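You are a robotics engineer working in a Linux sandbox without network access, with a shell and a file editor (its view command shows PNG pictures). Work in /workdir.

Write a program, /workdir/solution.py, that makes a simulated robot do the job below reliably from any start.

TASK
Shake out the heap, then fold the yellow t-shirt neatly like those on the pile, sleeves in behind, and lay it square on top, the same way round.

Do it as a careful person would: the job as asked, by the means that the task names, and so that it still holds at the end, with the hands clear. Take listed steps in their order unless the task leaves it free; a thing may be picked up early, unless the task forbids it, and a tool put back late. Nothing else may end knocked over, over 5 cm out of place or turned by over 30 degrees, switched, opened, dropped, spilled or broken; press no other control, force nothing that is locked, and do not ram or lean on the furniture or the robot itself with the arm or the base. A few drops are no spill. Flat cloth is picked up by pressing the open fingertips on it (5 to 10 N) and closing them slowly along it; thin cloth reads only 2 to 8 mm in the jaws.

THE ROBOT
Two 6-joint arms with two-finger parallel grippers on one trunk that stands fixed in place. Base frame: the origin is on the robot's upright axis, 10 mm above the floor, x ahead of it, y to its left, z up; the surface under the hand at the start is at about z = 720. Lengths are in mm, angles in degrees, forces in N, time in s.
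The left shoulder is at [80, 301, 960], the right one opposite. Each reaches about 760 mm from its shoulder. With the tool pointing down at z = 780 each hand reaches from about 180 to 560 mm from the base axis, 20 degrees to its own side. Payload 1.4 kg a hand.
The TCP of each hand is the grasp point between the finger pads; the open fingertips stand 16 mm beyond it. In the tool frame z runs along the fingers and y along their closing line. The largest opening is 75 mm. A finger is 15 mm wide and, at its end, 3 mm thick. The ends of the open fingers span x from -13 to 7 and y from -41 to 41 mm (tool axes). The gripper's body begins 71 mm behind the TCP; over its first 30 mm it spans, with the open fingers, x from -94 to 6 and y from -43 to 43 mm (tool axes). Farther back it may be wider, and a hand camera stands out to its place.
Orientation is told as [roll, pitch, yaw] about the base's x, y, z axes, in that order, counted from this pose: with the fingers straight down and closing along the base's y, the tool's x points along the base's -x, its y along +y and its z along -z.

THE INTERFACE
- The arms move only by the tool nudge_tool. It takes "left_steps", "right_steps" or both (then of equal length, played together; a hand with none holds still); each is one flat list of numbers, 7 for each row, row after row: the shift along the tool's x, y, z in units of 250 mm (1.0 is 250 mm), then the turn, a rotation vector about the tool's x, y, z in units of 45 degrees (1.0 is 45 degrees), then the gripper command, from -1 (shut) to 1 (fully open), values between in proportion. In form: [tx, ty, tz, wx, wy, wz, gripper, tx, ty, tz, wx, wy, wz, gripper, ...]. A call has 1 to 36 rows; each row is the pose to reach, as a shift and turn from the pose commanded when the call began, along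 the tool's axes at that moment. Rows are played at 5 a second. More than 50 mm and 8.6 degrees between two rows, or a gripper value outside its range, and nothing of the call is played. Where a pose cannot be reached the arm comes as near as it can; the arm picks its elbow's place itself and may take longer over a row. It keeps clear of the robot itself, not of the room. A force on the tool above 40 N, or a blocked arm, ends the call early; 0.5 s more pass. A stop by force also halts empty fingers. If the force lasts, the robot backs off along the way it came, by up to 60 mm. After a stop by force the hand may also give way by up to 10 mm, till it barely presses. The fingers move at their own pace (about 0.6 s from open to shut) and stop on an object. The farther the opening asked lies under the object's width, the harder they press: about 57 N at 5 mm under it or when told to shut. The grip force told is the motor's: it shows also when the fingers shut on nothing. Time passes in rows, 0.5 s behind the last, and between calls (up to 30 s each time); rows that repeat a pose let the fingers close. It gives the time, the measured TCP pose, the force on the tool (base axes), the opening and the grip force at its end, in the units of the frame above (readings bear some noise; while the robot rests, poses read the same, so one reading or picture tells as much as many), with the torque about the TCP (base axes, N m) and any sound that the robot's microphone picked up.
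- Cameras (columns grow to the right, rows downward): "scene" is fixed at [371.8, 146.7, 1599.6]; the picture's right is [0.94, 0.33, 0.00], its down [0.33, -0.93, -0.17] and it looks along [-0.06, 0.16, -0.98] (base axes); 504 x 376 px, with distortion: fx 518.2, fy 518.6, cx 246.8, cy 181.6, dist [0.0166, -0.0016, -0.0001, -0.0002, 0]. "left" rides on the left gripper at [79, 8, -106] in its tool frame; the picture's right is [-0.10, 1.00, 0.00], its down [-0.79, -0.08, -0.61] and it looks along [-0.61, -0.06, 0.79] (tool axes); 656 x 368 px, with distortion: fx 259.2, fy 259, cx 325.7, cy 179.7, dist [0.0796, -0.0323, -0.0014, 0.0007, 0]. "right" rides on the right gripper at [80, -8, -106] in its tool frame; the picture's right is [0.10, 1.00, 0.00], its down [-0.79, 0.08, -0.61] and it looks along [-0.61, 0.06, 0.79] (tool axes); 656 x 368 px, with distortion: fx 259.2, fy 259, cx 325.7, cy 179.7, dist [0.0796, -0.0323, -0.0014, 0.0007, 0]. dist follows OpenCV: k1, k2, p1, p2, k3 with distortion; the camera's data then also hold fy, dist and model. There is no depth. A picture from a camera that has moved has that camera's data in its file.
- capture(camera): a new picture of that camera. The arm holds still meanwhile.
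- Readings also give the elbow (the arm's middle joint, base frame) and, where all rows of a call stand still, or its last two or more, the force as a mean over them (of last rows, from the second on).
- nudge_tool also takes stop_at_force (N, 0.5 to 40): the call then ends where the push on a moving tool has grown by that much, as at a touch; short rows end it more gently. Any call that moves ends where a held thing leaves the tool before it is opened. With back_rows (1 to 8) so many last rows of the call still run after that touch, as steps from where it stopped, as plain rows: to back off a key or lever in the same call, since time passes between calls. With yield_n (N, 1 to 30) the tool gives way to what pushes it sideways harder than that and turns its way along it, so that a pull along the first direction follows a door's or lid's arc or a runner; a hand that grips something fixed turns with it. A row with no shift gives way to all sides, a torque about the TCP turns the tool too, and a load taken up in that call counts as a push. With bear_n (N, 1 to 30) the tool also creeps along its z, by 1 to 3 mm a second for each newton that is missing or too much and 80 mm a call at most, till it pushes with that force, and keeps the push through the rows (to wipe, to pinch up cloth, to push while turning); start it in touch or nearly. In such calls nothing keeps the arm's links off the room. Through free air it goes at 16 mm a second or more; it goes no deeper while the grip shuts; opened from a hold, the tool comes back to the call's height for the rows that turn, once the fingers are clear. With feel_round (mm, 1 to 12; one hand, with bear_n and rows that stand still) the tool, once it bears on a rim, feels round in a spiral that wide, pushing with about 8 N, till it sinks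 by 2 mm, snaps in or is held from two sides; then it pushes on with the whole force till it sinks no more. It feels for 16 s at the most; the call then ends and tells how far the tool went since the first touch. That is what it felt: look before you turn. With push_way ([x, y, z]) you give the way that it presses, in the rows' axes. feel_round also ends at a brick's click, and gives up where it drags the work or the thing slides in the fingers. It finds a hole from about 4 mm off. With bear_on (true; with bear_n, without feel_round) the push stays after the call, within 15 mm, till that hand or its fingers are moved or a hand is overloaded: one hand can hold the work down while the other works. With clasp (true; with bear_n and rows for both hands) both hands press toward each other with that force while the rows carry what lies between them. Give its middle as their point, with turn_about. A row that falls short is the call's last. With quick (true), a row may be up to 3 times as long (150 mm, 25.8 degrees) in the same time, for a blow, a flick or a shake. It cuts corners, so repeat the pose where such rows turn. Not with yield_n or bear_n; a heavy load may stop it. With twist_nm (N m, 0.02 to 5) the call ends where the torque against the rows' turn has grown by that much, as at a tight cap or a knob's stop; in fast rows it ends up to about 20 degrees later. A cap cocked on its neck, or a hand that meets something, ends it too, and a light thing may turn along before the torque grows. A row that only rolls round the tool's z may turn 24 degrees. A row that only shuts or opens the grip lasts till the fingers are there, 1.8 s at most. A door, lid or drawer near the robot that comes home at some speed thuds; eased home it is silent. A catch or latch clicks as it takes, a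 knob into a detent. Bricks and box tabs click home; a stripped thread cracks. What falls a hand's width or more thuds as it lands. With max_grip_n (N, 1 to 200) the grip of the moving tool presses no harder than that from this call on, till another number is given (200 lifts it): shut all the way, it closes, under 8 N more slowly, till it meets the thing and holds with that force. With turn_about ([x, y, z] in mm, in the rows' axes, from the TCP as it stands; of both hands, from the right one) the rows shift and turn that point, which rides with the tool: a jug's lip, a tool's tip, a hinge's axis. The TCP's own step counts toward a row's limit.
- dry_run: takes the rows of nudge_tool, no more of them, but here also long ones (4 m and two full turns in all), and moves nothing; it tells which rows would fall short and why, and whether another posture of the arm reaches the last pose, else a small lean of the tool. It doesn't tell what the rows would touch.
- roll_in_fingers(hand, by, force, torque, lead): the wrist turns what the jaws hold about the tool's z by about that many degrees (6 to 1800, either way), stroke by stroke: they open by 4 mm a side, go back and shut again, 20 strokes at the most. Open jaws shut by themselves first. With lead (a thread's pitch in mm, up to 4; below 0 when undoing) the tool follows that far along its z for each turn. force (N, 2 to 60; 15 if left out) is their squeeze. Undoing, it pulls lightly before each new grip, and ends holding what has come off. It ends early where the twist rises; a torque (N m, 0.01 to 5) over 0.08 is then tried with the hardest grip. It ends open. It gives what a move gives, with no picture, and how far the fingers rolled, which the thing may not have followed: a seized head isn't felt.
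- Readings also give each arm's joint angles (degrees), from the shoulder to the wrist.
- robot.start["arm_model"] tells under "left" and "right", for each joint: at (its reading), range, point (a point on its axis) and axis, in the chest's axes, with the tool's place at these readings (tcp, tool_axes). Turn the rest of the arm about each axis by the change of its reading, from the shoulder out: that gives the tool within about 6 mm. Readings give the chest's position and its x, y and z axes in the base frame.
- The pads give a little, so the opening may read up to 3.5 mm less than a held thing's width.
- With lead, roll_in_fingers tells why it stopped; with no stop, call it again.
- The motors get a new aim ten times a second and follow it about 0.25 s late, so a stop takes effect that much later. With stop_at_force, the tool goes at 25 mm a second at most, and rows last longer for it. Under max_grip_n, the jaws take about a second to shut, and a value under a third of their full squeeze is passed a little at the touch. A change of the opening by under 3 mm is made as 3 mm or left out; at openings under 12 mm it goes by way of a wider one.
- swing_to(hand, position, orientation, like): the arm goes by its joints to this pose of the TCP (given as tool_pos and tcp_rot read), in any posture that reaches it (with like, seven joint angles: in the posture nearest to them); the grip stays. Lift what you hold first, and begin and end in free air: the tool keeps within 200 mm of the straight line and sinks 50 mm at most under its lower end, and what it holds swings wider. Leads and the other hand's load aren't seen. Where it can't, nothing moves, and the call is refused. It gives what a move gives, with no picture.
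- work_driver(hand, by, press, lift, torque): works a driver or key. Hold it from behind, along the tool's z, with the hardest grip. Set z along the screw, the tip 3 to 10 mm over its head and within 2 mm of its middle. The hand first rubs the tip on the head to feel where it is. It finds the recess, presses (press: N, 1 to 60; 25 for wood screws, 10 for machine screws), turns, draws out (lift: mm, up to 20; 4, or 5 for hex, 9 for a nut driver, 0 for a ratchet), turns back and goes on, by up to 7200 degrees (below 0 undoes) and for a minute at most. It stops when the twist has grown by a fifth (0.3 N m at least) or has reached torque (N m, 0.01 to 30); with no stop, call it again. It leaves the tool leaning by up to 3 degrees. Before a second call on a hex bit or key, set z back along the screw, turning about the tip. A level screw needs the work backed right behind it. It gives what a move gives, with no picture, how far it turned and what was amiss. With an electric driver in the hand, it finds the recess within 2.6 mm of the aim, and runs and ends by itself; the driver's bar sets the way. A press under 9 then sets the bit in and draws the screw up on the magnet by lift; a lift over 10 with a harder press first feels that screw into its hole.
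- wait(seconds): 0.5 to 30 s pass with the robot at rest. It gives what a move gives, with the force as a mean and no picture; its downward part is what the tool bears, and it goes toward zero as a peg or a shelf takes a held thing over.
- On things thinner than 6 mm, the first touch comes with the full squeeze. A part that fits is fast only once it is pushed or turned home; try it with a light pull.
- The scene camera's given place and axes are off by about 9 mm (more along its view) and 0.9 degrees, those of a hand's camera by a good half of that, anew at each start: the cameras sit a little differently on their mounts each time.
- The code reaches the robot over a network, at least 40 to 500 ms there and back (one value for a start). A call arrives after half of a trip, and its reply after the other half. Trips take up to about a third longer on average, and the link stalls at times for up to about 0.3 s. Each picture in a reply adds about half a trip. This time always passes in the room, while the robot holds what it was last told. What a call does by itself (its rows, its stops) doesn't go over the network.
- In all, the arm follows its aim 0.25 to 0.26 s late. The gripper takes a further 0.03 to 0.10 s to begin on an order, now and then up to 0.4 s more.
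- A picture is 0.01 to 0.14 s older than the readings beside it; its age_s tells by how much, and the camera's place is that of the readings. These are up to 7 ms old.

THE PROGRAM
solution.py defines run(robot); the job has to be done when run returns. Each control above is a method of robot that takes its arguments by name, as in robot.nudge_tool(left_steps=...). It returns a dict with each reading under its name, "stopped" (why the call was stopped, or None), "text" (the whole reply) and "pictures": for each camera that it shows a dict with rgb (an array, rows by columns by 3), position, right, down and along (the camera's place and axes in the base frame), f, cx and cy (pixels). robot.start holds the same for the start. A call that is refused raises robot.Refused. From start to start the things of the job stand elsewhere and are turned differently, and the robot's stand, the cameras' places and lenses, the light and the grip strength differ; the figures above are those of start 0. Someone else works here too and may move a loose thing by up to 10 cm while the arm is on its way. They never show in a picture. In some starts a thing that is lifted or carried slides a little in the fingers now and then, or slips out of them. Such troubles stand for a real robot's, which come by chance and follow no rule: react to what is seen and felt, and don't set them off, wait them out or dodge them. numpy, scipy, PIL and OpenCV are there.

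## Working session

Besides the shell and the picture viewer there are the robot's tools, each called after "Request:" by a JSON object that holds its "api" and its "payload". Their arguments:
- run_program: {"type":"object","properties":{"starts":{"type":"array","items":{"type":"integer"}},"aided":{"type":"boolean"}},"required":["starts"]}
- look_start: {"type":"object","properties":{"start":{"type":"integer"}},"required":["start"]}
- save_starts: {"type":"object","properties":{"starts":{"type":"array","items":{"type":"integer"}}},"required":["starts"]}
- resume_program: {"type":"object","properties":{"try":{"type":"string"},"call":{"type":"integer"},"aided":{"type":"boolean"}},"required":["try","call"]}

Start 0 reads:
time_s: 0.0
left_tool_pos: [291.6, 310.1, 991.4]
left_tcp_rot: [-0.2, 0.0, -0.4]
left_wrist_force: [0.1, -0.1, -0.1]
left_moment: [-0.02, 0.03, 0.0]
left_gripper_width: 75.0
left_finger_force: 0.1
left_joint angles: [-2.2, 0.8, 0.0, 101.3, 78.0, 89.8, -2.6]
left_elbow: [84.0, 301.0, 1224.0]
right_tool_pos: [264.7, 46.8, 961.3]
right_tcp_rot: [-0.6, 0.9, 0.4]
right_wrist_force: [-0.7, -0.1, 0.5]
right_moment: [0.0, -0.02, 0.01]
right_gripper_width: 75.0
right_finger_force: 0.1
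right_joint angles: [54.2, 37.6, 0.0, 58.9, 84.5, 89.6, 53.8]
right_elbow: [165.9, -152.9, 1168.8]
chest position: [-0.0, 0.0, 960.1]
chest axes: [[1.0, -0.0005, 0.0], [0.0005, 1.0, 0.0], [0.0, 0.0, 1.0]]
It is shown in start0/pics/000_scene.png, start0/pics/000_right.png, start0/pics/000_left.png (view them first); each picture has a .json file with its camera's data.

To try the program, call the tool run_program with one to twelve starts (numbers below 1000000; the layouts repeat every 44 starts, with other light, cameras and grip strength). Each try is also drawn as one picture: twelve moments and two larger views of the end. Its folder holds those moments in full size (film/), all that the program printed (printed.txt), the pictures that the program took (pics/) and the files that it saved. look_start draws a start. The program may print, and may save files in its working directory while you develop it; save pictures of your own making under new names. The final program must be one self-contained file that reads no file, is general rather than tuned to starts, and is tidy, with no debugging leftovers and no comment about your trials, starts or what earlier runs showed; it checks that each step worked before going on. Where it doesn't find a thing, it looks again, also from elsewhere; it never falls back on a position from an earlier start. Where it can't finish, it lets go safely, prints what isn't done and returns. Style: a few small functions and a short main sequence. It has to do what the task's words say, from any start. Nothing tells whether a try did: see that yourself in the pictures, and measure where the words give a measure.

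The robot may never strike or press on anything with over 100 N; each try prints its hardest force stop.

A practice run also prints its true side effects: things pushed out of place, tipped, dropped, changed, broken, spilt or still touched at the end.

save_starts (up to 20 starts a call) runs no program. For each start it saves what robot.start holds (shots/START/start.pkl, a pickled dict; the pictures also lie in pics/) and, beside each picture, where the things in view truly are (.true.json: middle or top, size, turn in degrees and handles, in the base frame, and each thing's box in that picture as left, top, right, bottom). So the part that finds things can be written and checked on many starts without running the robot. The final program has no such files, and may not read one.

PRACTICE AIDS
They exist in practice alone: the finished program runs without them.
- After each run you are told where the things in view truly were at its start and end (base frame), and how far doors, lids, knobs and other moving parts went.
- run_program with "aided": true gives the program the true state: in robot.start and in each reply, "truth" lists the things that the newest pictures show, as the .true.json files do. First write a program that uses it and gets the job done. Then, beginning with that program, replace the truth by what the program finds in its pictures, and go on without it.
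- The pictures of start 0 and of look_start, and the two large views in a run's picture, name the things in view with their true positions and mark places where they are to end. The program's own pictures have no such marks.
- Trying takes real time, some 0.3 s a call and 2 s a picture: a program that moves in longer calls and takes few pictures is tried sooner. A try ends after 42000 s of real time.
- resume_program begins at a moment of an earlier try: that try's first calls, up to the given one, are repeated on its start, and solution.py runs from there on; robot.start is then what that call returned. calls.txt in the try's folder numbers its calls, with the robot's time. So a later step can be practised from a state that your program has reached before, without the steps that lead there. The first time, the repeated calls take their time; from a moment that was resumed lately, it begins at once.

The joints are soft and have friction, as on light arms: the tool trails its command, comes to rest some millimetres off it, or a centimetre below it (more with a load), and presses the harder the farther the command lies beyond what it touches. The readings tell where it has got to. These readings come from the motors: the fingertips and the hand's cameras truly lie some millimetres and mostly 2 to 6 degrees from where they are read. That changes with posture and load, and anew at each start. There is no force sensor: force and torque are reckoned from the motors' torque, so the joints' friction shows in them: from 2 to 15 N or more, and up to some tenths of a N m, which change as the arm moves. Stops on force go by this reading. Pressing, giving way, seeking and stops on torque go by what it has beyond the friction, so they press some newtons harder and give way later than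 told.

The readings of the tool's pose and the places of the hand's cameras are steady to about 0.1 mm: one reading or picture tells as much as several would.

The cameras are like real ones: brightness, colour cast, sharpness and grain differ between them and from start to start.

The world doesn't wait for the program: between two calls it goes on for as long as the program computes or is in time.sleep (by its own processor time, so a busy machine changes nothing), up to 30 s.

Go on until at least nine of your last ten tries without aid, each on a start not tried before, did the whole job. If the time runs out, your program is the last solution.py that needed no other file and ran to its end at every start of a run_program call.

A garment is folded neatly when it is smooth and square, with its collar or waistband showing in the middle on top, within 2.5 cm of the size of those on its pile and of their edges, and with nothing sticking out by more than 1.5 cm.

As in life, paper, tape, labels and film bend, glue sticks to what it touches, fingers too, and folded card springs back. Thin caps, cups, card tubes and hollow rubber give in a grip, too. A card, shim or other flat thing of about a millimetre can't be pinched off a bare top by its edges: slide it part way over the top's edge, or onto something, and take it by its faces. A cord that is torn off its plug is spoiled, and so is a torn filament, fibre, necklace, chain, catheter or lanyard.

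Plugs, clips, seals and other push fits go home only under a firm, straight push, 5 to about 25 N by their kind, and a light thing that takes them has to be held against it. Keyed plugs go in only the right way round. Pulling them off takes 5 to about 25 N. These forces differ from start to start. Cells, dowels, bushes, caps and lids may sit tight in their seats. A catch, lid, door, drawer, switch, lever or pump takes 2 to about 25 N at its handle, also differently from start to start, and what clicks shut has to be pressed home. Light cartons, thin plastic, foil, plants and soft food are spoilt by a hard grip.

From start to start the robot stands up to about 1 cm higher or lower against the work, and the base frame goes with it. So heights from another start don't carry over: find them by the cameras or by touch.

```bash
cd /workdir; ls -laR . | head -50; cat start0/pics/*.json; nproc; free -g; python3 -V
```

```text
.:
total 16
drwxr-xr-x  4 agent agent 4096 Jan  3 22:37 .
drwxr-xr-x 22 root  root  4096 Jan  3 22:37 ..
drwxr-xr-x  2 agent agent 4096 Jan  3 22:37 pics
drwxr-xr-x  3 agent agent 4096 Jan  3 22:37 start0

./pics:
total 8
drwxr-xr-x 2 agent agent 4096 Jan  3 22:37 .
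drwxr-xr-x 4 agent agent 4096 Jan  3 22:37 ..

./start0:
total 12
drwxr-xr-x 3 agent agent 4096 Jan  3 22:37 .
drwxr-xr-x 4 agent agent 4096 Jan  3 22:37 ..
drwxr-xr-x 2 agent agent 4096 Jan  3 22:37 pics

./start0/pics:
total 920
drwxr-xr-x 2 agent agent   4096 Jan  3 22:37 .
drwxr-xr-x 3 agent agent   4096 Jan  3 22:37 ..
-rw-r--r-- 1 agent agent    275 Jan  1  1970 000_left.json
-rw-r--r-- 1 agent agent 288437 Jan  1  1970 000_left.png
-rw-r--r-- 1 agent agent    274 Jan  1  1970 000_right.json
-rw-r--r-- 1 agent agent 342954 Jan  1  1970 000_right.png
-rw-r--r-- 1 agent agent    275 Jan  1  1970 000_scene.json
-rw-r--r-- 1 agent agent 285227 Jan  1  1970 000_scene.png
{"position": [213.1, 319.1, 1097.0], "right": [0.1041, 0.9945, -0.0042], "down": [0.7871, -0.0798, 0.6117], "along": [0.608, -0.067, -0.7911], "f": 259.2, "cx": 325.7, "cy": 179.7, "fy": 259.0, "dist": [0.0796, -0.0323, -0.0014, 0.0007, 0], "model": "radial", "age_s": 0.046}{"position": [187.4, 38.4, 1070.0], "right": [-0.1054, 0.9944, -0.0088], "down": [0.7966, 0.0897, 0.5978], "along": [0.5952, 0.056, -0.8016], "f": 259.2, "cx": 325.7, "cy": 179.7, "fy": 259.0, "dist": [0.0796, -0.0323, -0.0014, 0.0007, 0], "model": "radial", "age_s": 0.033}{"position": [371.8, 146.7, 1599.6], "right": [0.9434, 0.3316, 0.0], "down": [0.3266, -0.9292, -0.1728], "along": [-0.0573, 0.1631, -0.9849], "f": 518.2, "cx": 246.8, "cy": 181.6, "fy": 518.6, "dist": [0.0166, -0.0016, -0.0001, -0.0002, 0], "model": "radial", "age_s": 0.048}2
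               total        used        free      shared  buff/cache   available
Mem:               3           0           3           0           0           3
Swap:              0           0           0
Python 3.13.15
```

View /workdir/start0/pics/000_scene.png

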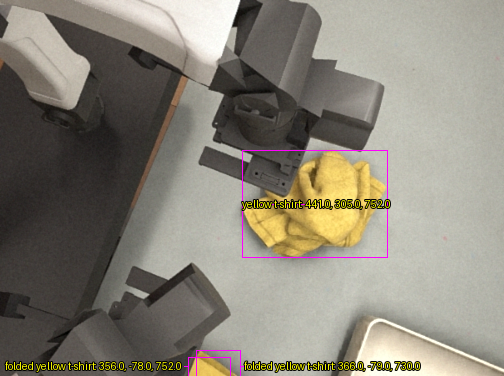

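View /workdir/start0/pics/000_right.png

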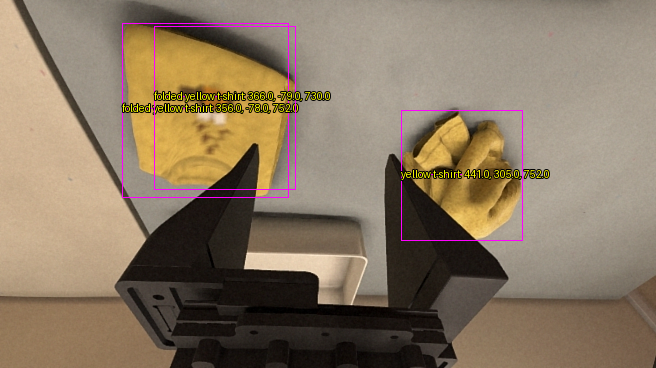

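View /workdir/start0/pics/000_left.png

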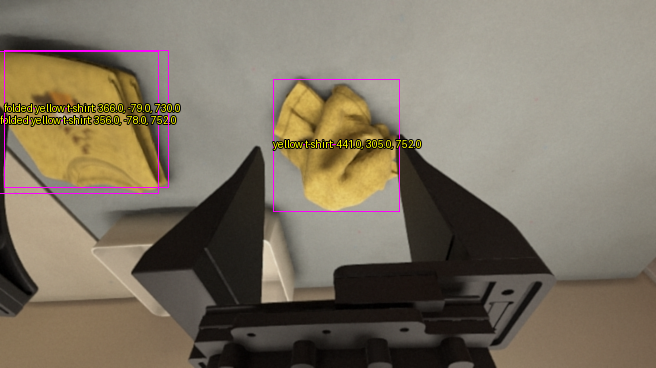

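Request:
{"api": "save_starts", "payload": {"starts": [0,1,2,3,4,5,6,7,8,9,10,11,12,13,14,15,16,17,18,19]}}

```text
shots/0: start.pkl, pics/000_scene.true.json, pics/000_right.true.json, pics/000_left.true.json
shots/1: start.pkl, pics/000_scene.true.json, pics/000_right.true.json, pics/000_left.true.json
shots/2: start.pkl, pics/000_scene.true.json, pics/000_right.true.json, pics/000_left.true.json
shots/3: start.pkl, pics/000_scene.true.json, pics/000_right.true.json, pics/000_left.true.json
shots/4: start.pkl, pics/000_scene.true.json, pics/000_right.true.json, pics/000_left.true.json
shots/5: start.pkl, pics/000_scene.true.json, pics/000_right.true.json, pics/000_left.true.json
shots/6: start.pkl, pics/000_scene.true.json, pics/000_right.true.json, pics/000_left.true.json
shots/7: start.pkl, pics/000_scene.true.json, pics/000_right.true.json, pics/000_left.true.json
shots/8: start.pkl, pics/000_scene.true.json, pics/000_right.true.json, pics/000_left.true.json
shots/9: start.pkl, pics/000_scene.true.json, pics/000_right.true.json, pics/000_left.true.json
shots/10: start.pkl, pics/000_scene.true.json, pics/000_right.true.json, pics/000_left.true.json
shots/11: start.pkl, pics/000_scene.true.json, pics/000_right.true.json, pics/000_left.true.json
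shots/12: start.pkl, pics/000_scene.true.json, pics/000_right.true.json, pics/000_left.true.json
shots/13: start.pkl, pics/000_scene.true.json, pics/000_right.true.json, pics/000_left.true.json
shots/14: start.pkl, pics/000_scene.true.json, pics/000_right.true.json, pics/000_left.true.json
shots/15: start.pkl, pics/000_scene.true.json, pics/000_right.true.json, pics/000_left.true.json
shots/16: start.pkl, pics/000_scene.true.json, pics/000_right.true.json, pics/000_left.true.json
shots/17: start.pkl, pics/000_scene.true.json, pics/000_right.true.json, pics/000_left.true.json
shots/18: start.pkl, pics/000_scene.true.json, pics/000_right.true.json, pics/000_left.true.json
shots/19: start.pkl, pics/000_scene.true.json, pics/000_right.true.json, pics/000_left.true.json
```

```bash
cd /workdir; ls -R shots | head -30; pip list 2>/dev/null; which gcc g++ cc clang
```

```text
shots:
0
1
10
11
12
13
14
15
16
17
18
19
2
3
4
5
6
7
8
9

shots/0:
pics
start.pkl

shots/0/pics:
000_left.json
000_left.png
000_left.true.jsonwhich: no gcc in (/usr/local/sbin:/usr/local/bin:/usr/sbin:/usr/bin:/sbin:/bin)
which: no g++ in (/usr/local/sbin:/usr/local/bin:/usr/sbin:/usr/bin:/sbin:/bin)
which: no cc in (/usr/local/sbin:/usr/local/bin:/usr/sbin:/usr/bin:/sbin:/bin)
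which: no clang in (/usr/local/sbin:/usr/local/bin:/usr/sbin:/usr/bin:/sbin:/bin)
```

```bash
cd /workdir; python3 -c "
import pickle,json,pprint
s=pickle.load(open('shots/0/start.pkl','rb'))
for k,v in s.items():
    if k=='pictures':
        for c,p in v.items(): print(c,{a:(b if a!='rgb' else b.shape) for a,b in p.items()})
    else: print(k,repr(v))
import importlib.metadata as m
print([(d.metadata['Name'],d.version) for d in m.distributions()])
"; cat shots/0/pics/000_right.true.json; echo; cat shots/1/pics/000_scene.true.json; lscpu | head -30; df -h /workdir
```

```text
stopped None
text 'time_s: 0.0\nleft_tool_pos: [291.6, 310.1, 991.4]\nleft_tcp_rot: [-0.2, 0.0, -0.4]\nleft_wrist_force: [0.1, -0.1, -0.1]\nleft_moment: [-0.02, 0.03, 0.0]\nleft_gripper_width: 75.0\nleft_finger_force: 0.1\nleft_joint angles: [-2.2, 0.8, 0.0, 101.3, 78.0, 89.8, -2.6]\nleft_elbow: [84.0, 301.0, 1224.0]\nright_tool_pos: [264.7, 46.8, 961.3]\nright_tcp_rot: [-0.6, 0.9, 0.4]\nright_wrist_force: [-0.7, -0.1, 0.5]\nright_moment: [0.0, -0.02, 0.01]\nright_gripper_width: 75.0\nright_finger_force: 0.1\nright_joint angles: [54.2, 37.6, 0.0, 58.9, 84.5, 89.6, 53.8]\nright_elbow: [165.9, -152.9, 1168.8]\nchest position: [-0.0, 0.0, 960.1]\nchest axes: [[1.0, -0.0005, 0.0], [0.0005, 1.0, 0.0], [0.0, 0.0, 1.0]]'
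time_s 0.0
left_tool_pos [291.6, 310.1, 991.4]
left_tcp_rot [-0.2, 0.0, -0.4]
left_wrist_force [0.1, -0.1, -0.1]
left_moment [-0.02, 0.03, 0.0]
left_gripper_width 75.0
left_finger_force 0.1
left_joint angles [-2.2, 0.8, 0.0, 101.3, 78.0, 89.8, -2.6]
left_elbow [84.0, 301.0, 1224.0]
right_tool_pos [264.7, 46.8, 961.3]
right_tcp_rot [-0.6, 0.9, 0.4]
right_wrist_force [-0.7, -0.1, 0.5]
right_moment [0.0, -0.02, 0.01]
right_gripper_width 75.0
right_finger_force 0.1
right_joint angles [54.2, 37.6, 0.0, 58.9, 84.5, 89.6, 53.8]
right_elbow [165.9, -152.9, 1168.8]
chest position [-0.0, 0.0, 960.1]
chest axes [[1.0, -0.0005, 0.0], [0.0005, 1.0, 0.0], [0.0, 0.0, 1.0]]
scene {'position': array([ 371.8,  146.7, 1599.6]), 'right': array([0.9434, 0.3316, 0.    ]), 'down': array([ 0.3266, -0.9292, -0.1728]), 'along': array([-0.0573,  0.1631, -0.9849]), 'f': 518.2, 'cx': 246.8, 'cy': 181.6, 'fy': 518.6, 'dist': array([ 0.0166, -0.0016, -0.0001, -0.0002,  0.    ]), 'model': 'radial', 'age_s': 0.048, 'rgb': (376, 504, 3)}
right {'position': array([ 187.4,   38.4, 1070. ]), 'right': array([-0.1054,  0.9944, -0.0088]), 'down': array([0.7966, 0.0897, 0.5978]), 'along': array([ 0.5952,  0.056 , -0.8016]), 'f': 259.2, 'cx': 325.7, 'cy': 179.7, 'fy': 259.0, 'dist': array([ 0.0796, -0.0323, -0.0014,  0.0007,  0.    ]), 'model': 'radial', 'age_s': 0.033, 'rgb': (368, 656, 3)}
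left {'position': array([ 213.1,  319.1, 1097. ]), 'right': array([ 0.1041,  0.9945, -0.0042]), 'down': array([ 0.7871, -0.0798,  0.6117]), 'along': array([ 0.608 , -0.067 , -0.7911]), 'f': 259.2, 'cx': 325.7, 'cy': 179.7, 'fy': 259.0, 'dist': array([ 0.0796, -0.0323, -0.0014,  0.0007,  0.    ]), 'model': 'radial', 'age_s': 0.046, 'rgb': (368, 656, 3)}
arm_model {'left': {'at': [-2.2, 0.78, 0.0, 101.27, 77.97, 89.78, -2.62], 'range': [[-148.0, 173.0], [-88.0, 118.0], [0.0, 0.0], [2.0, 175.0], [-88.0, 88.0], [2.0, 178.0], [-118.0, 118.0]], 'point': [[60.0, 300.0, -40.9], [80.0, 300.7, 0.0], [80.0, 300.7, 0.0], [83.6, 300.9, 264.0], [335.5, 310.6, 271.5], [375.0, 312.1, 197.5], [335.5, 310.5, 162.2]], 'axis': [[0.0, 0.0, -1.0], [-0.0385, 0.9993, 0.0], [0.0, 0.0, 0.0], [-0.0385, 0.9993, 0.0], [-0.0385, 0.9993, 0.0], [0.9993, 0.0385, -0.0003], [0.0002, 0.0038, 1.0]], 'slides': [False, False, False, False, False, False, False], 'tcp': [291.5, 310.3, 31.2], 'tool_axes': [[-1.0, 0.0072, 0.0001], [0.0072, 1.0, -0.0038], [-0.0002, -0.0038, -1.0]]}, 'right': {'at': [54.25, 37.59, 0.0, 58.91, 84.51, 89.59, 53.82], 'range': [[-148.0, 173.0], [-88.0, 118.0], [0.0, 0.0], [2.0, 175.0], [-88.0, 88.0], [2.0, 178.0], [-118.0, 118.0]], 'point': [[60.0, -300.0, -40.9], [71.7, -283.8, 0.0], [71.7, -283.8, 0.0], [165.8, -153.1, 209.2], [312.0, 50.0, 241.1], [334.3, 81.0, 166.4], [310.7, 48.6, 131.8]], 'axis': [[0.0, 0.0, 1.0], [-0.8115, 0.5843, 0.0], [0.0, 0.0, 0.0], [-0.8115, 0.5843, 0.0], [-0.8115, 0.5843, 0.0], [-0.5842, -0.8114, 0.0177], [-0.0161, -0.0102, -0.9998]], 'slides': [False, False, False, False, False, False, False], 'tcp': [264.6, 46.9, 1.5], 'tool_axes': [[-0.9998, -0.0073, 0.0162], [-0.0075, 0.9999, -0.0101], [-0.0161, -0.0102, -0.9998]]}}
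[('opencv-python-headless', '4.12.0.88'), ('PyOpenGL', '3.1.10'), ('scipy', '1.16.1'), ('pillow', '12.3.0'), ('fsspec', '2024.12.0'), ('numpy', '2.3.5'), ('absl-py', '2.2.2'), ('glfw', '2.10.0'), ('mujoco', '3.10.0'), ('etils', '1.12.0'), ('typing_extensions', '4.15.0'), ('importlib_resources', '6.4.4'), ('zipp', '3.21.0')]
{"time_s": 0.0, "things": [{"name": "yellow t-shirt", "centre": [441.0, 305.0, 752.0], "corners": [[322.0, 261.0, 729.0], [394.0, 208.0, 722.0], [542.0, 373.0, 724.0], [495.0, 405.0, 724.0]], "top_z": 831.0, "own_corners": [[438.0, 384.0, 722.0], [445.0, 312.0, 722.0], [341.0, 258.0, 721.0], [519.0, 358.0, 721.0]], "lies_open": 0.2, "neck": [416.0, 222.0, 725.0], "box": [401, 110, 522, 240]}, {"name": "folded yellow t-shirt", "centre": [356.0, -78.0, 752.0], "size": [189.0, 229.0, 21.0], "yaw": -105.0, "tilt": 0, "foot_top_z": [741.0, 762.0], "box": [122, 23, 288, 197]}, {"name": "folded yellow t-shirt", "centre": [366.0, -79.0, 730.0], "size": [189.0, 229.0, 21.0], "yaw": -108.0, "tilt": 0, "foot_top_z": [718.0, 743.0], "box": [154, 26, 295, 189]}]}
{"time_s": 0.0, "things": [{"name": "yellow t-shirt", "centre": [437.0, 291.0, 756.0], "corners": [[317.0, 251.0, 733.0], [386.0, 196.0, 726.0], [541.0, 355.0, 728.0], [494.0, 388.0, 728.0]], "top_z": 836.0, "own_corners": [[437.0, 370.0, 726.0], [442.0, 298.0, 726.0], [336.0, 248.0, 726.0], [517.0, 341.0, 726.0]], "lies_open": 0.2, "neck": [409.0, 209.0, 730.0], "box": [172, 122, 263, 250]}, {"name": "folded yellow t-shirt", "centre": [367.0, -92.0, 756.0], "size": [189.0, 229.0, 21.0], "yaw": -95.0, "tilt": 0, "foot_top_z": [745.0, 766.0], "box": [348, 288, 483, 379]}, {"name": "folded yellow t-shirt", "centre": [377.0, -91.0, 735.0], "size": [189.0, 229.0, 21.0], "yaw": -97.0, "tilt": 0, "foot_top_z":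 [722.0, 747.0], "box": [342, 287, 362, 332]}]}Filesystem      Size  Used Avail Use% Mounted on
/dev/vda        252G  1.4G   80G   2% /bash: lscpu: command not found
```

```bash
cd /workdir; mkdir -p dev view; cat > dev/mont.py <<'E'
import cv2,sys,numpy as np
def mont(ims,cols,labels=None,w=None):
    out=[]
    for i,im in enumerate(ims):
        if isinstance(im,str): im=cv2.imread(im)
        if w: im=cv2.resize(im,(w,int(im.shape[0]*w/im.shape[1])),interpolation=cv2.INTER_AREA if w<im.shape[1] else cv2.INTER_CUBIC)
        im=im.copy()
        if im.ndim==2: im=cv2.cvtColor(im,cv2.COLOR_GRAY2BGR)
        if labels: cv2.putText(im,str(labels[i]),(3,14),0,0.5,(255,0,255),1,cv2.LINE_AA)
        out.append(im)
    H=max(i.shape[0] for i in out);W=max(i.shape[1] for i in out)
    rows=(len(out)+cols-1)//cols
    M=np.zeros((rows*H,cols*W,3),np.uint8)
    for i,im in enumerate(out):
        M[i//cols*H:i//cols*H+im.shape[0],i%cols*W:i%cols*W+im.shape[1]]=im
    return M
if __name__=='__main__':
    o,cols,w=sys.argv[1:4]; fs=sys.argv[4:]
    cv2.imwrite(o,mont(fs,int(cols),[f.replace('/pics','')[-26:-4] for f in fs],int(w)))
E
python3 dev/mont.py view/a.png 5 400 $(for i in $(seq 0 19); do echo shots/$i/pics/000_scene.png; done)
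python3 dev/mont.py view/b.png 4 500 $(for i in $(seq 0 19); do echo shots/$i/pics/000_right.png; done)
```

```text
(no output)
```

View /workdir/view/a.png

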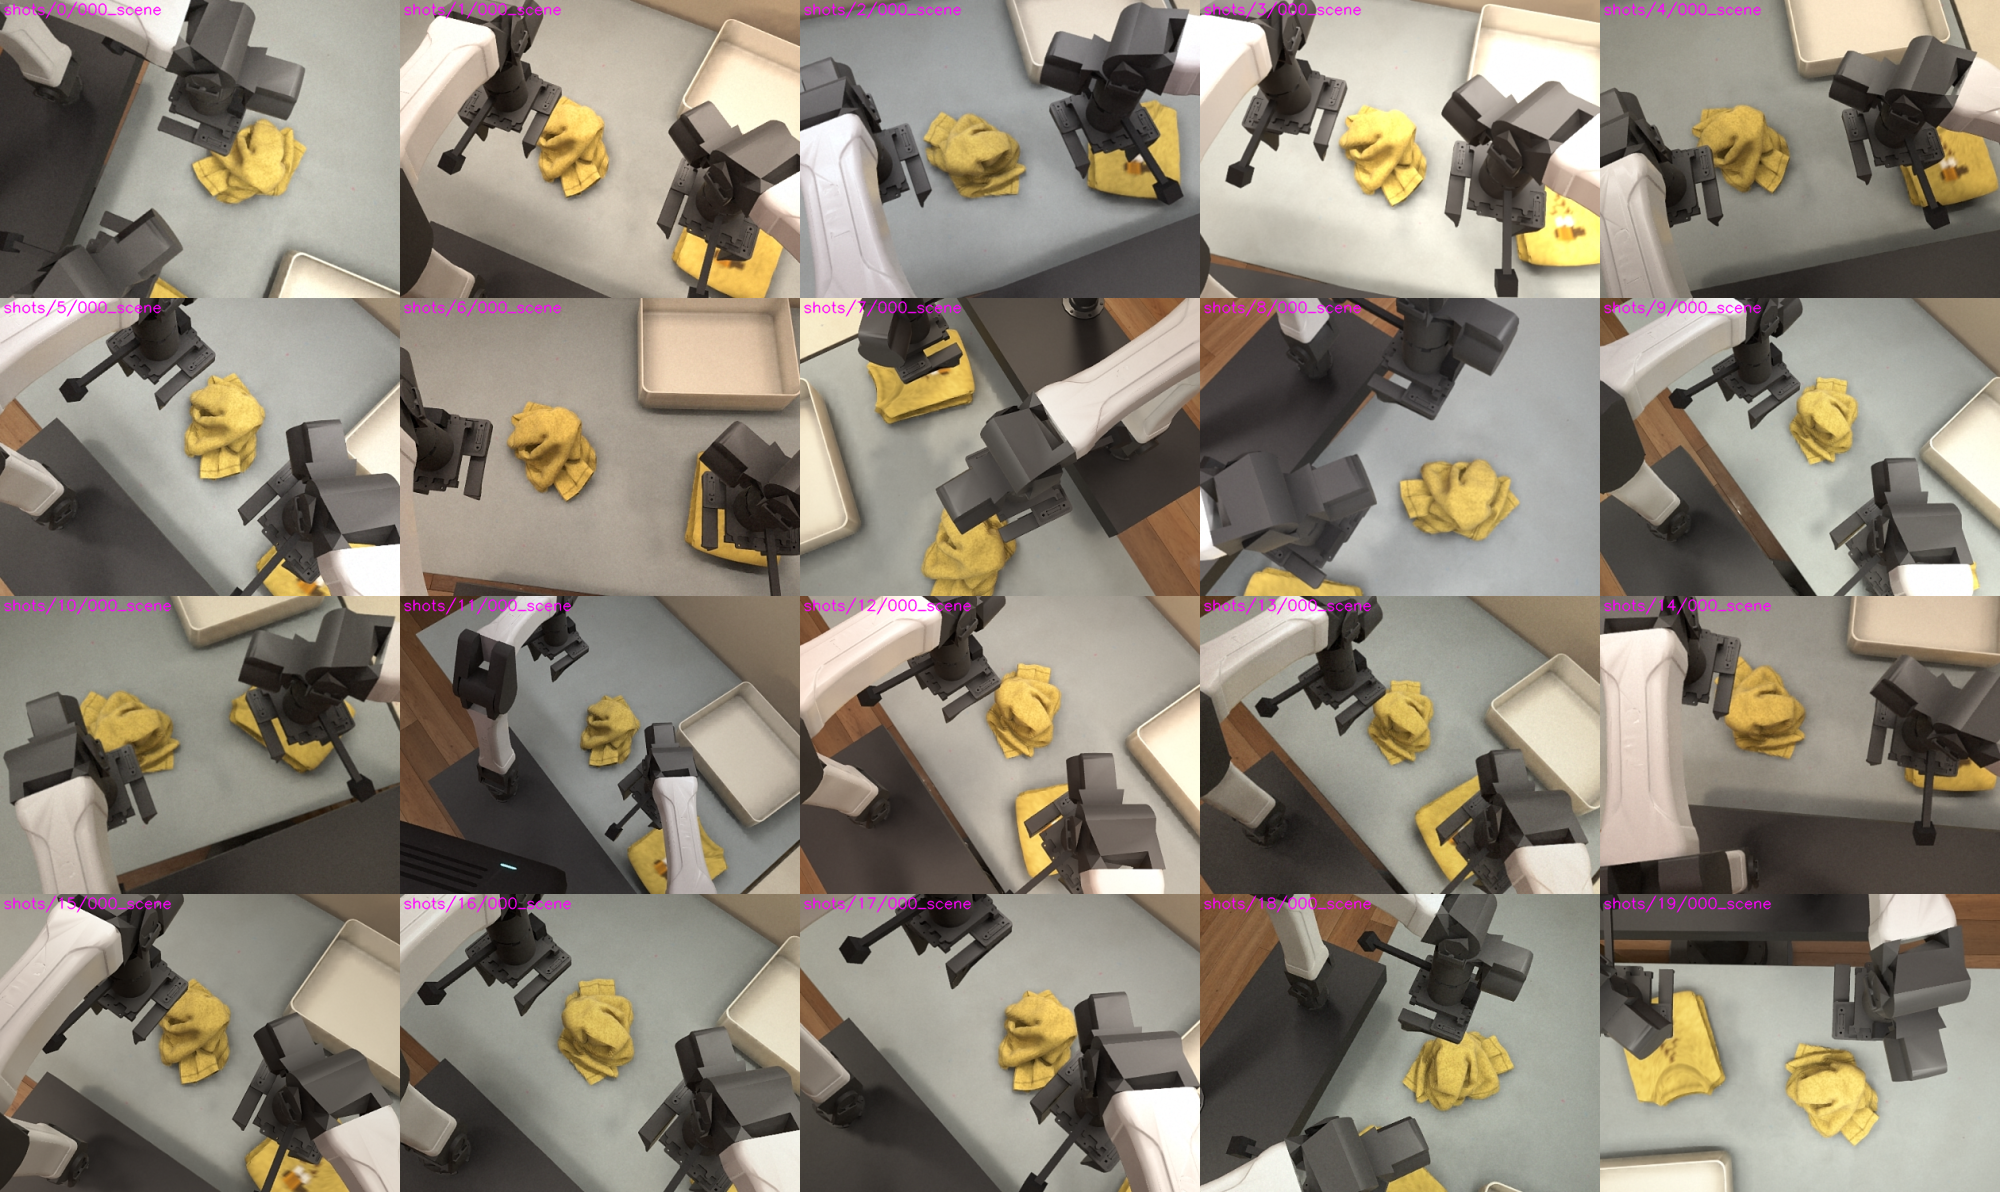

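View /workdir/view/b.png

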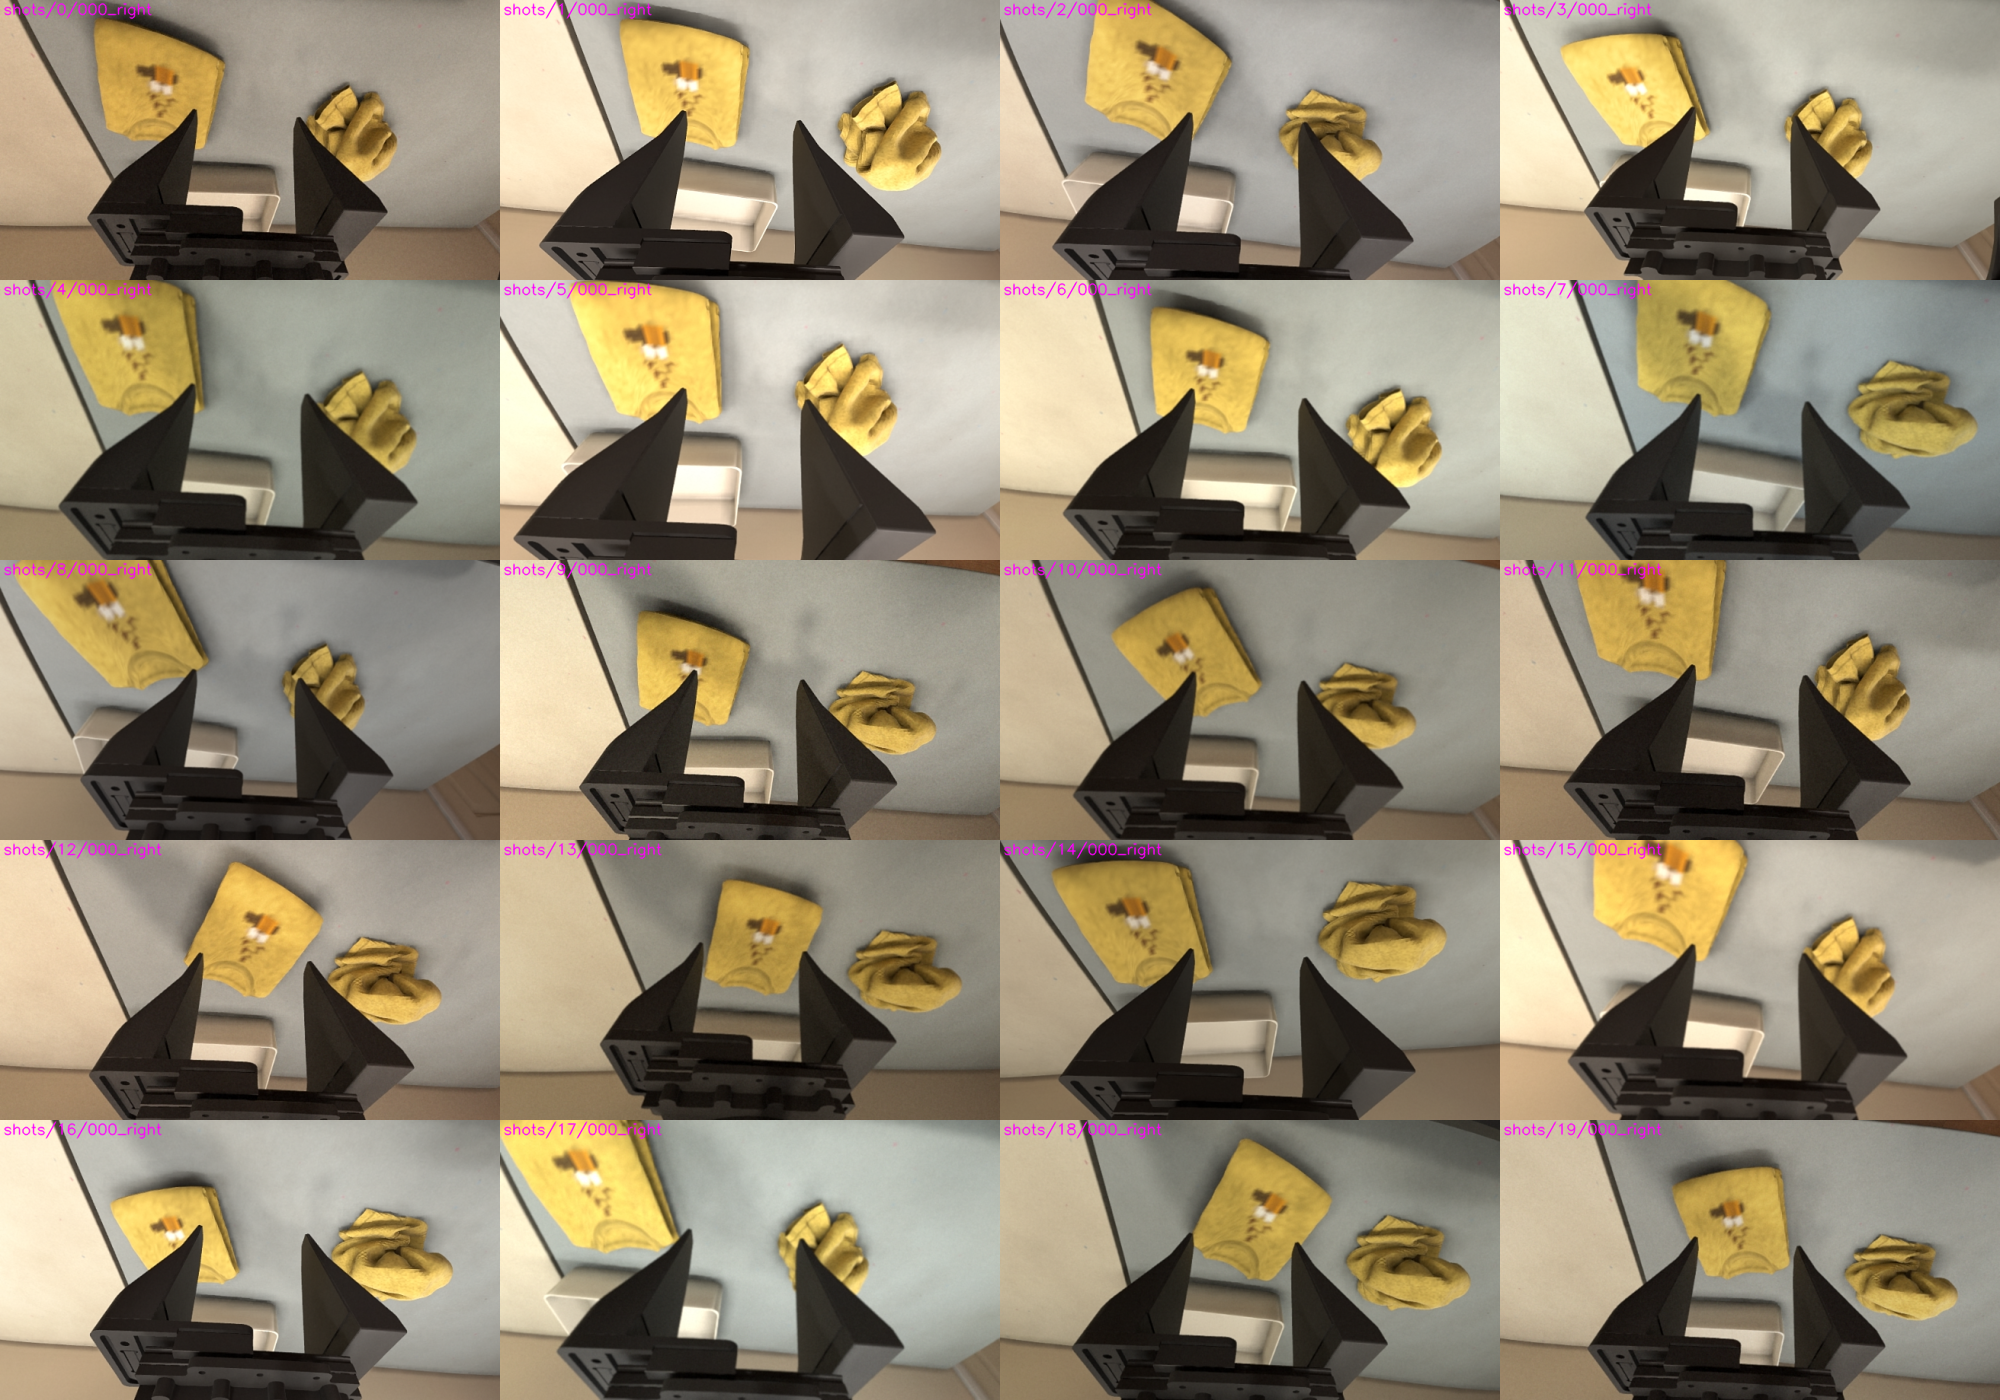

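Request:
{"api": "look_start", "payload": {"start": 2}}

```text
time_s: 0.0
left_tool_pos: [309.8, 324.4, 974.7]
left_tcp_rot: [0.2, 0.2, 0.0]
left_wrist_force: [-0.3, 0.4, -0.9]
left_moment: [0.01, 0.0, -0.03]
left_gripper_width: 75.0
left_finger_force: 0.0
left_joint angles: [-4.6, 5.1, 0.0, 100.4, 74.6, 90.2, -4.6]
left_elbow: [103.0, 303.0, 1223.0]
right_tool_pos: [272.1, 7.1, 974.0]
right_tcp_rot: [0.1, 0.4, 0.2]
right_wrist_force: [-0.4, 0.5, -0.3]
right_moment: [0.02, -0.03, 0.03]
right_gripper_width: 75.0
right_finger_force: 0.1
right_joint angles: [50.1, 29.4, 0.0, 68.9, 81.9, 89.7, 49.9]
right_elbow: [155.8, -184.9, 1189.9]
chest position: [0.1, 0.1, 960.0]
chest axes: [[1.0, 0.0, 0.0], [0.0, 1.0, 0.0], [0.0, 0.0, 1.0]]
pictures: runs/002_start2/pics/000_scene.png, runs/002_start2/pics/000_right.png, runs/002_start2/pics/000_left.png
```

```bash
cd /workdir; python3 - <<'E'
import cv2,json,sys
sys.path.insert(0,'dev')
from mont import mont
ims=[]
for i in (3,5,6,8,2,16,19,12):
    im=cv2.imread(f'shots/{i}/pics/000_scene.png')
    t=json.load(open(f'shots/{i}/pics/000_scene.true.json'))['things'][0]
    b=t['box'];cx=(b[0]+b[2])//2;cy=(b[1]+b[3])//2
    ims.append(im[cy-80:cy+80,cx-80:cx+80])
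cv2.imwrite('view/a.png',mont(ims,4,w=480))
E
cat > solution.py <<'E'
import time
def run(robot):
    t=time.time()
    r=robot.nudge_tool(left_steps=[0,0,-.1,0,0,0,1, 0,0,-.2,0,0,0,1],right_steps=[0,-.1,-.1,0,0,0,1, 0,-.2,-.2,0,0,0,1])
    print(r['text'],list(r['pictures']),list(r),time.time()-t)
    r=robot.capture(camera='scene')
    print(r['text'],list(r['pictures']),list(r),time.time()-t)
    r=robot.dry_run(left_steps=[0,0,-1,0,0,0,1, 0,0,-2,0,0,0,1,-1,0,0,0,0,0,1,-2,0,0,0,0,0,1])
    print(r,time.time()-t)
    r=robot.wait(seconds=5)
    print(r['text'],list(r['pictures']),list(r),time.time()-t)
E
```

```text
(no output)
```

View /workdir/view/a.png

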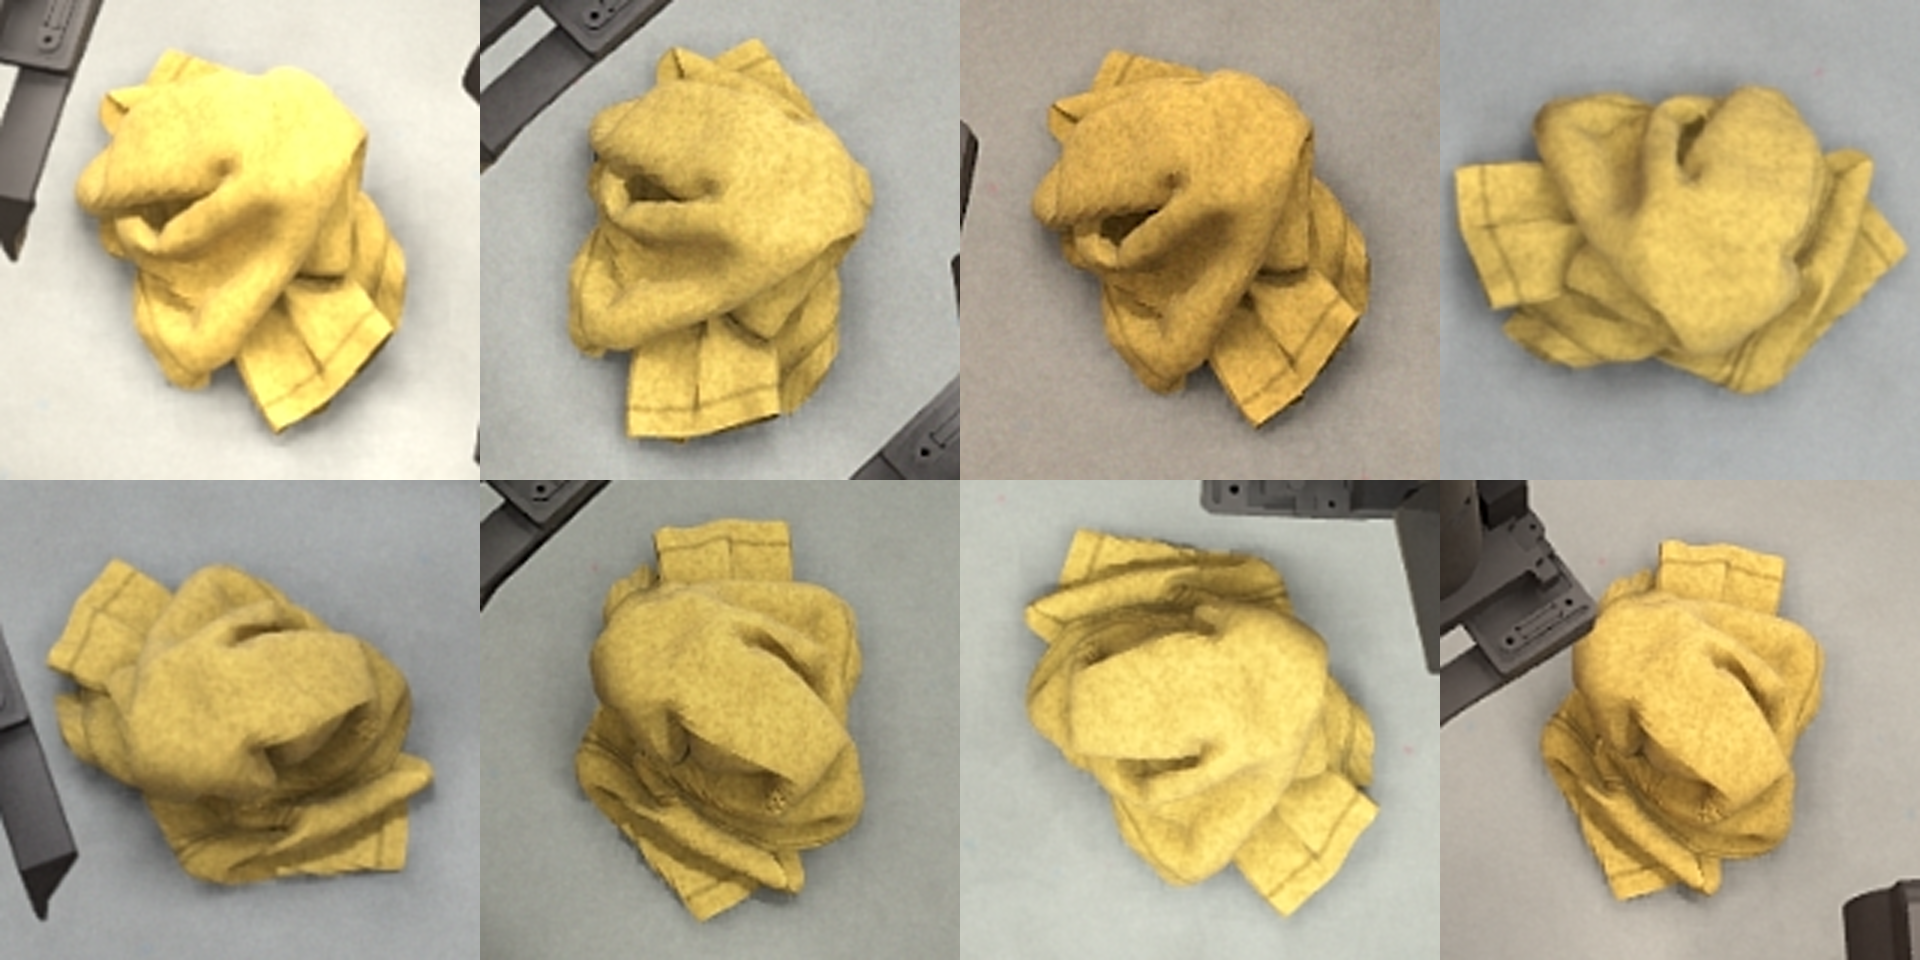

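Request:
{"api": "run_program", "payload": {"starts": [0], "aided": true}}

```text
start 0: the program ran to its end; ended at 7 s after 4 calls; force stops 0; side effects: none; picture: runs/003_start0/film.png
truly, at the start (base frame, mm): yellow t-shirt middle [441.0, 305.0, 752.0], its own corners (two of the hem, then the upper outer ends) [[438.0, 384.0, 722.0], [445.0, 312.0, 722.0], [341.0, 258.0, 721.0], [519.0, 358.0, 721.0]], the middle of its top edge [416.0, 222.0, 725.0], 20% lying open; folded yellow t-shirt middle [356.0, -78.0, 752.0], turned -105.0 degrees; folded yellow t-shirt middle [366.0, -79.0, 730.0], turned -108.0 degrees
truly, at the end (base frame, mm): yellow t-shirt middle [441.0, 305.0, 752.0], its own corners (two of the hem, then the upper outer ends) [[438.0, 384.0, 722.0], [445.0, 312.0, 722.0], [341.0, 258.0, 721.0], [519.0, 358.0, 721.0]], the middle of its top edge [416.0, 222.0, 725.0], 20% lying open; folded yellow t-shirt middle [356.0, -78.0, 752.0], turned -105.0 degrees; folded yellow t-shirt middle [366.0, -79.0, 730.0], turned -108.0 degrees
z of", "right joints allow a turn about the tool's z of", 'chest position', 'chest axes', 'truth', 'pictures'] 0.7174153327941895
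taken ['scene'] ['stopped', 'text', 'taken', 'truth', 'pictures'] 1.1855649948120117
{'stopped': None, 'text': 'left hand would fall short: row 1, 2, 3, 4 (row 1: joint 4 at its end (1 is at the shoulder); short by 250.0 mm and 0.0 degrees; no clear posture reaches the last pose from here)', 'left hand would fall short': 'row 1, 2, 3, 4 (row 1: joint 4 at its end (1 is at the shoulder); short by 250.0 mm and 0.0 degrees; no clear posture reaches the last pose from here)', 'truth': [{'name': 'yellow t-shirt', 'centre': [441.0, 305.0, 752.0], 'corners': [[322.0, 261.0, 729.0], [394.0, 208.0, 722.0], [542.0, 373.0, 724.0], [495.0, 405.0, 724.0]], 'top_z': 831.0, 'own_corners': [[438.0, 384.0, 722.0], [445.0, 312.0, 722.0], [341.0, 258.0, 721.0], [519.0, 358.0, 721.0]], 'lies_open': 0.2, 'neck': [416.0, 222.0, 725.0]}, {'name': 'folded yellow t-shirt', 'centre': [356.0, -78.0, 752.0], 'size': [189.0, 229.0, 21.0], 'yaw': -105.0, 'tilt': 0, 'foot_top_z': [741.0, 762.0]}, {'name': 'folded yellow t-shirt', 'centre': [366.0, -79.0, 730.0], 'size': [189.0, 229.0, 21.0], 'yaw': -108.0, 'tilt': 0, 'foot_top_z': [718.0, 743.0]}], 'pictures': {}} 1.4464640617370605
time_s: 7.3
left_tool_pos: [292.1, 310.5, 1033.7]
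left_tcp_rot: [-0.2, -0.2, -0.4]
left_wrist_force: [-2.2, -0.3, -0.3]
left_mean force: [-1.06, -0.36, -0.93]
left_moment: [-0.03, -0.04, 0.03]
left_gripper_width: 75.0
left_finger_force: 0.1
left_joint angles: [-2.2, 1.8, 0.0, 90.4, 87.6, 89.8, -2.6]
left_elbow: [88.0, 300.9, 1224.2]
right_tool_pos: [264.6, 13.8, 991.9]
right_tcp_rot: [-0.6, 1.0, 0.3]
right_wrist_force: [1.4, 1.4, 0.7]
right_mean force: [1.0, 1.32, 0.42]
right_moment: [0.0, 0.02, -0.03]
right_gripper_width: 75.0
right_finger_force: 0.2
right_joint angles: [51.5, 31.3, 0.0, 62.1, 87.7, 89.6, 51.2]
right_elbow: [157.9, -177.0, 1186.1]
chest position: [-0.0, 0.0, 960.1]
chest axes: [[1.0, 0.0, 0.0], [0.0, 1.0, 0.0], [0.0, 0.0, 1.0]] [] ['stopped', 'text', 'time_s', 'left_tool_pos', 'left_tcp_rot', 'left_wrist_force', 'left_mean force', 'left_moment', 'left_gripper_width', 'left_finger_force', 'left_joint angles', 'left_elbow', 'right_tool_pos', 'right_tcp_rot', 'right_wrist_force', 'right_mean force', 'right_moment', 'right_gripper_width', 'right_finger_force', 'right_joint angles', 'right_elbow', 'chest position', 'chest axes', 'truth', 'pictures'] 4.074657917022705
```

```bash
cd /workdir; ls -R runs/003_start0; cat runs/003_start0/printed.txt | head -32; cat runs/003_start0/calls.txt
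```

```text
runs/003_start0:
calls.txt
film
film.png
pics
printed.txt
solution.py

runs/003_start0/film:
00_0s.png
01_0s.png
02_1s.png
03_1s.png
04_1s.png
05_1s.png
06_7s.png
07_7s.png
08_7s.png
09_7s.png
10_7s.png
11_7s.png

runs/003_start0/pics:
000_left.json
000_left.png
000_right.json
000_right.png
000_scene.json
000_scene.png
002_scene.json
002_scene.png
time_s: 1.2
left_tool_pos: [291.8, 310.7, 1033.7]
left_tcp_rot: [-0.2, -0.1, -0.4]
left_wrist_force: [-4.5, -1.7, -2.8]
left_moment: [0.04, -0.06, 0.0]
left_gripper_width: 75.0
left_finger_force: 0.1
left_joint angles: [-2.3, 1.9, 0.0, 90.4, 87.6, 89.8, -2.7]
left_elbow: [89.0, 300.9, 1224.0]
left hand out of reach, approached as far as the arm can: row 2 (row 2: joint 4 at its end (1 is at the shoulder); short by 7.0 mm and 0.0 degrees)
right_tool_pos: [264.1, 14.6, 992.0]
right_tcp_rot: [-0.5, 0.9, 0.3]
right_wrist_force: [5.3, 5.4, 3.0]
right_moment: [-0.04, 0.01, 0.07]
right_gripper_width: 75.0
right_finger_force: 0.0
right_joint angles: [51.6, 31.3, 0.0, 62.0, 87.7, 89.6, 51.3]
right_elbow: [157.9, -177.0, 1186.1]
right hand out of reach, approached as far as the arm can: row 2 (row 2: joint 4 at its end (1 is at the shoulder); short by 24.0 mm and 0.0 degrees)
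left joints allow a turn about the tool's z of: [90.0, -100.0]
right joints allow a turn about the tool's z of: [60.0, 0.0]
chest position: [-0.0, 0.0, 960.1]
chest axes: [[1.0, 0.0, 0.0], [0.0, 1.0, 0.0], [0.0, 0.0, 1.0]] [] ['stopped', 'text', 'time_s', 'left_tool_pos', 'left_tcp_rot', 'left_wrist_force', 'left_moment', 'left_gripper_width', 'left_finger_force', 'left_joint angles', 'left_elbow', 'left hand out of reach, approached as far as the arm can', 'right_tool_pos', 'right_tcp_rot', 'right_wrist_force', 'right_moment', 'right_gripper_width', 'right_finger_force', 'right_joint angles', 'right_elbow', 'right hand out of reach, approached as far as the arm can', "left joints allow a turn about the tool's z of", "right joints allow a turn about the tool's z of", 'chest position', 'chest axes', 'truth', 'pictures'] 0.7174153327941895
taken ['scene'] ['stopped', 'text', 'taken', 'truth', 'pictures'] 1.1855649948120117
{'stopped': None, 'text': 'left hand would fall short: row 1, 2, 3, 4 (row 1: joint 4 at its end (1 is at the shoulder); short by 250.0 mm and 0.0 degrees; no clear posture reaches the last pose from here)', 'left hand would fall short': 'row 1, 2, 3, 4 (row 1: joint 4 at its end (1 is at the shoulder); short by 250.0 mm and 0.0 degrees; no clear posture reaches the last pose from here)', 'truth': [{'name': 'yellow t-shirt', 'centre': [441.0, 305.0, 752.0], 'corners': [[322.0, 261.0, 729.0], [394.0, 208.0, 722.0], [542.0, 373.0, 724.0], [495.0, 405.0, 724.0]], 'top_z': 831.0, 'own_corners': [[438.0, 384.0, 722.0], [445.0, 312.0, 722.0], [341.0, 258.0, 721.0], [519.0, 358.0, 721.0]], 'lies_open': 0.2, 'neck': [416.0, 222.0, 725.0]}, {'name': 'folded yellow t-shirt', 'centre': [356.0, -78.0, 752.0], 'size': [189.0, 229.0, 21.0], 'yaw': -105.0, 'tilt': 0, 'foot_top_z':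 [741.0, 762.0]}, {'name': 'folded yellow t-shirt', 'centre': [366.0, -79.0, 730.0], 'size': [189.0, 229.0, 21.0], 'yaw': -108.0, 'tilt': 0, 'foot_top_z': [718.0, 743.0]}], 'pictures': {}} 1.4464640617370605
time_s: 7.3
left_tool_pos: [292.1, 310.5, 1033.7]
left_tcp_rot: [-0.2, -0.2, -0.4]
left_wrist_force: [-2.2, -0.3, -0.3]
left_mean force: [-1.06, -0.36, -0.93]
left_moment: [-0.03, -0.04, 0.03]
left_gripper_width: 75.0
1 1.2 s nudge_tool
2 1.4 s capture
3 1.6 s dry_run
4 7.3 s wait
```

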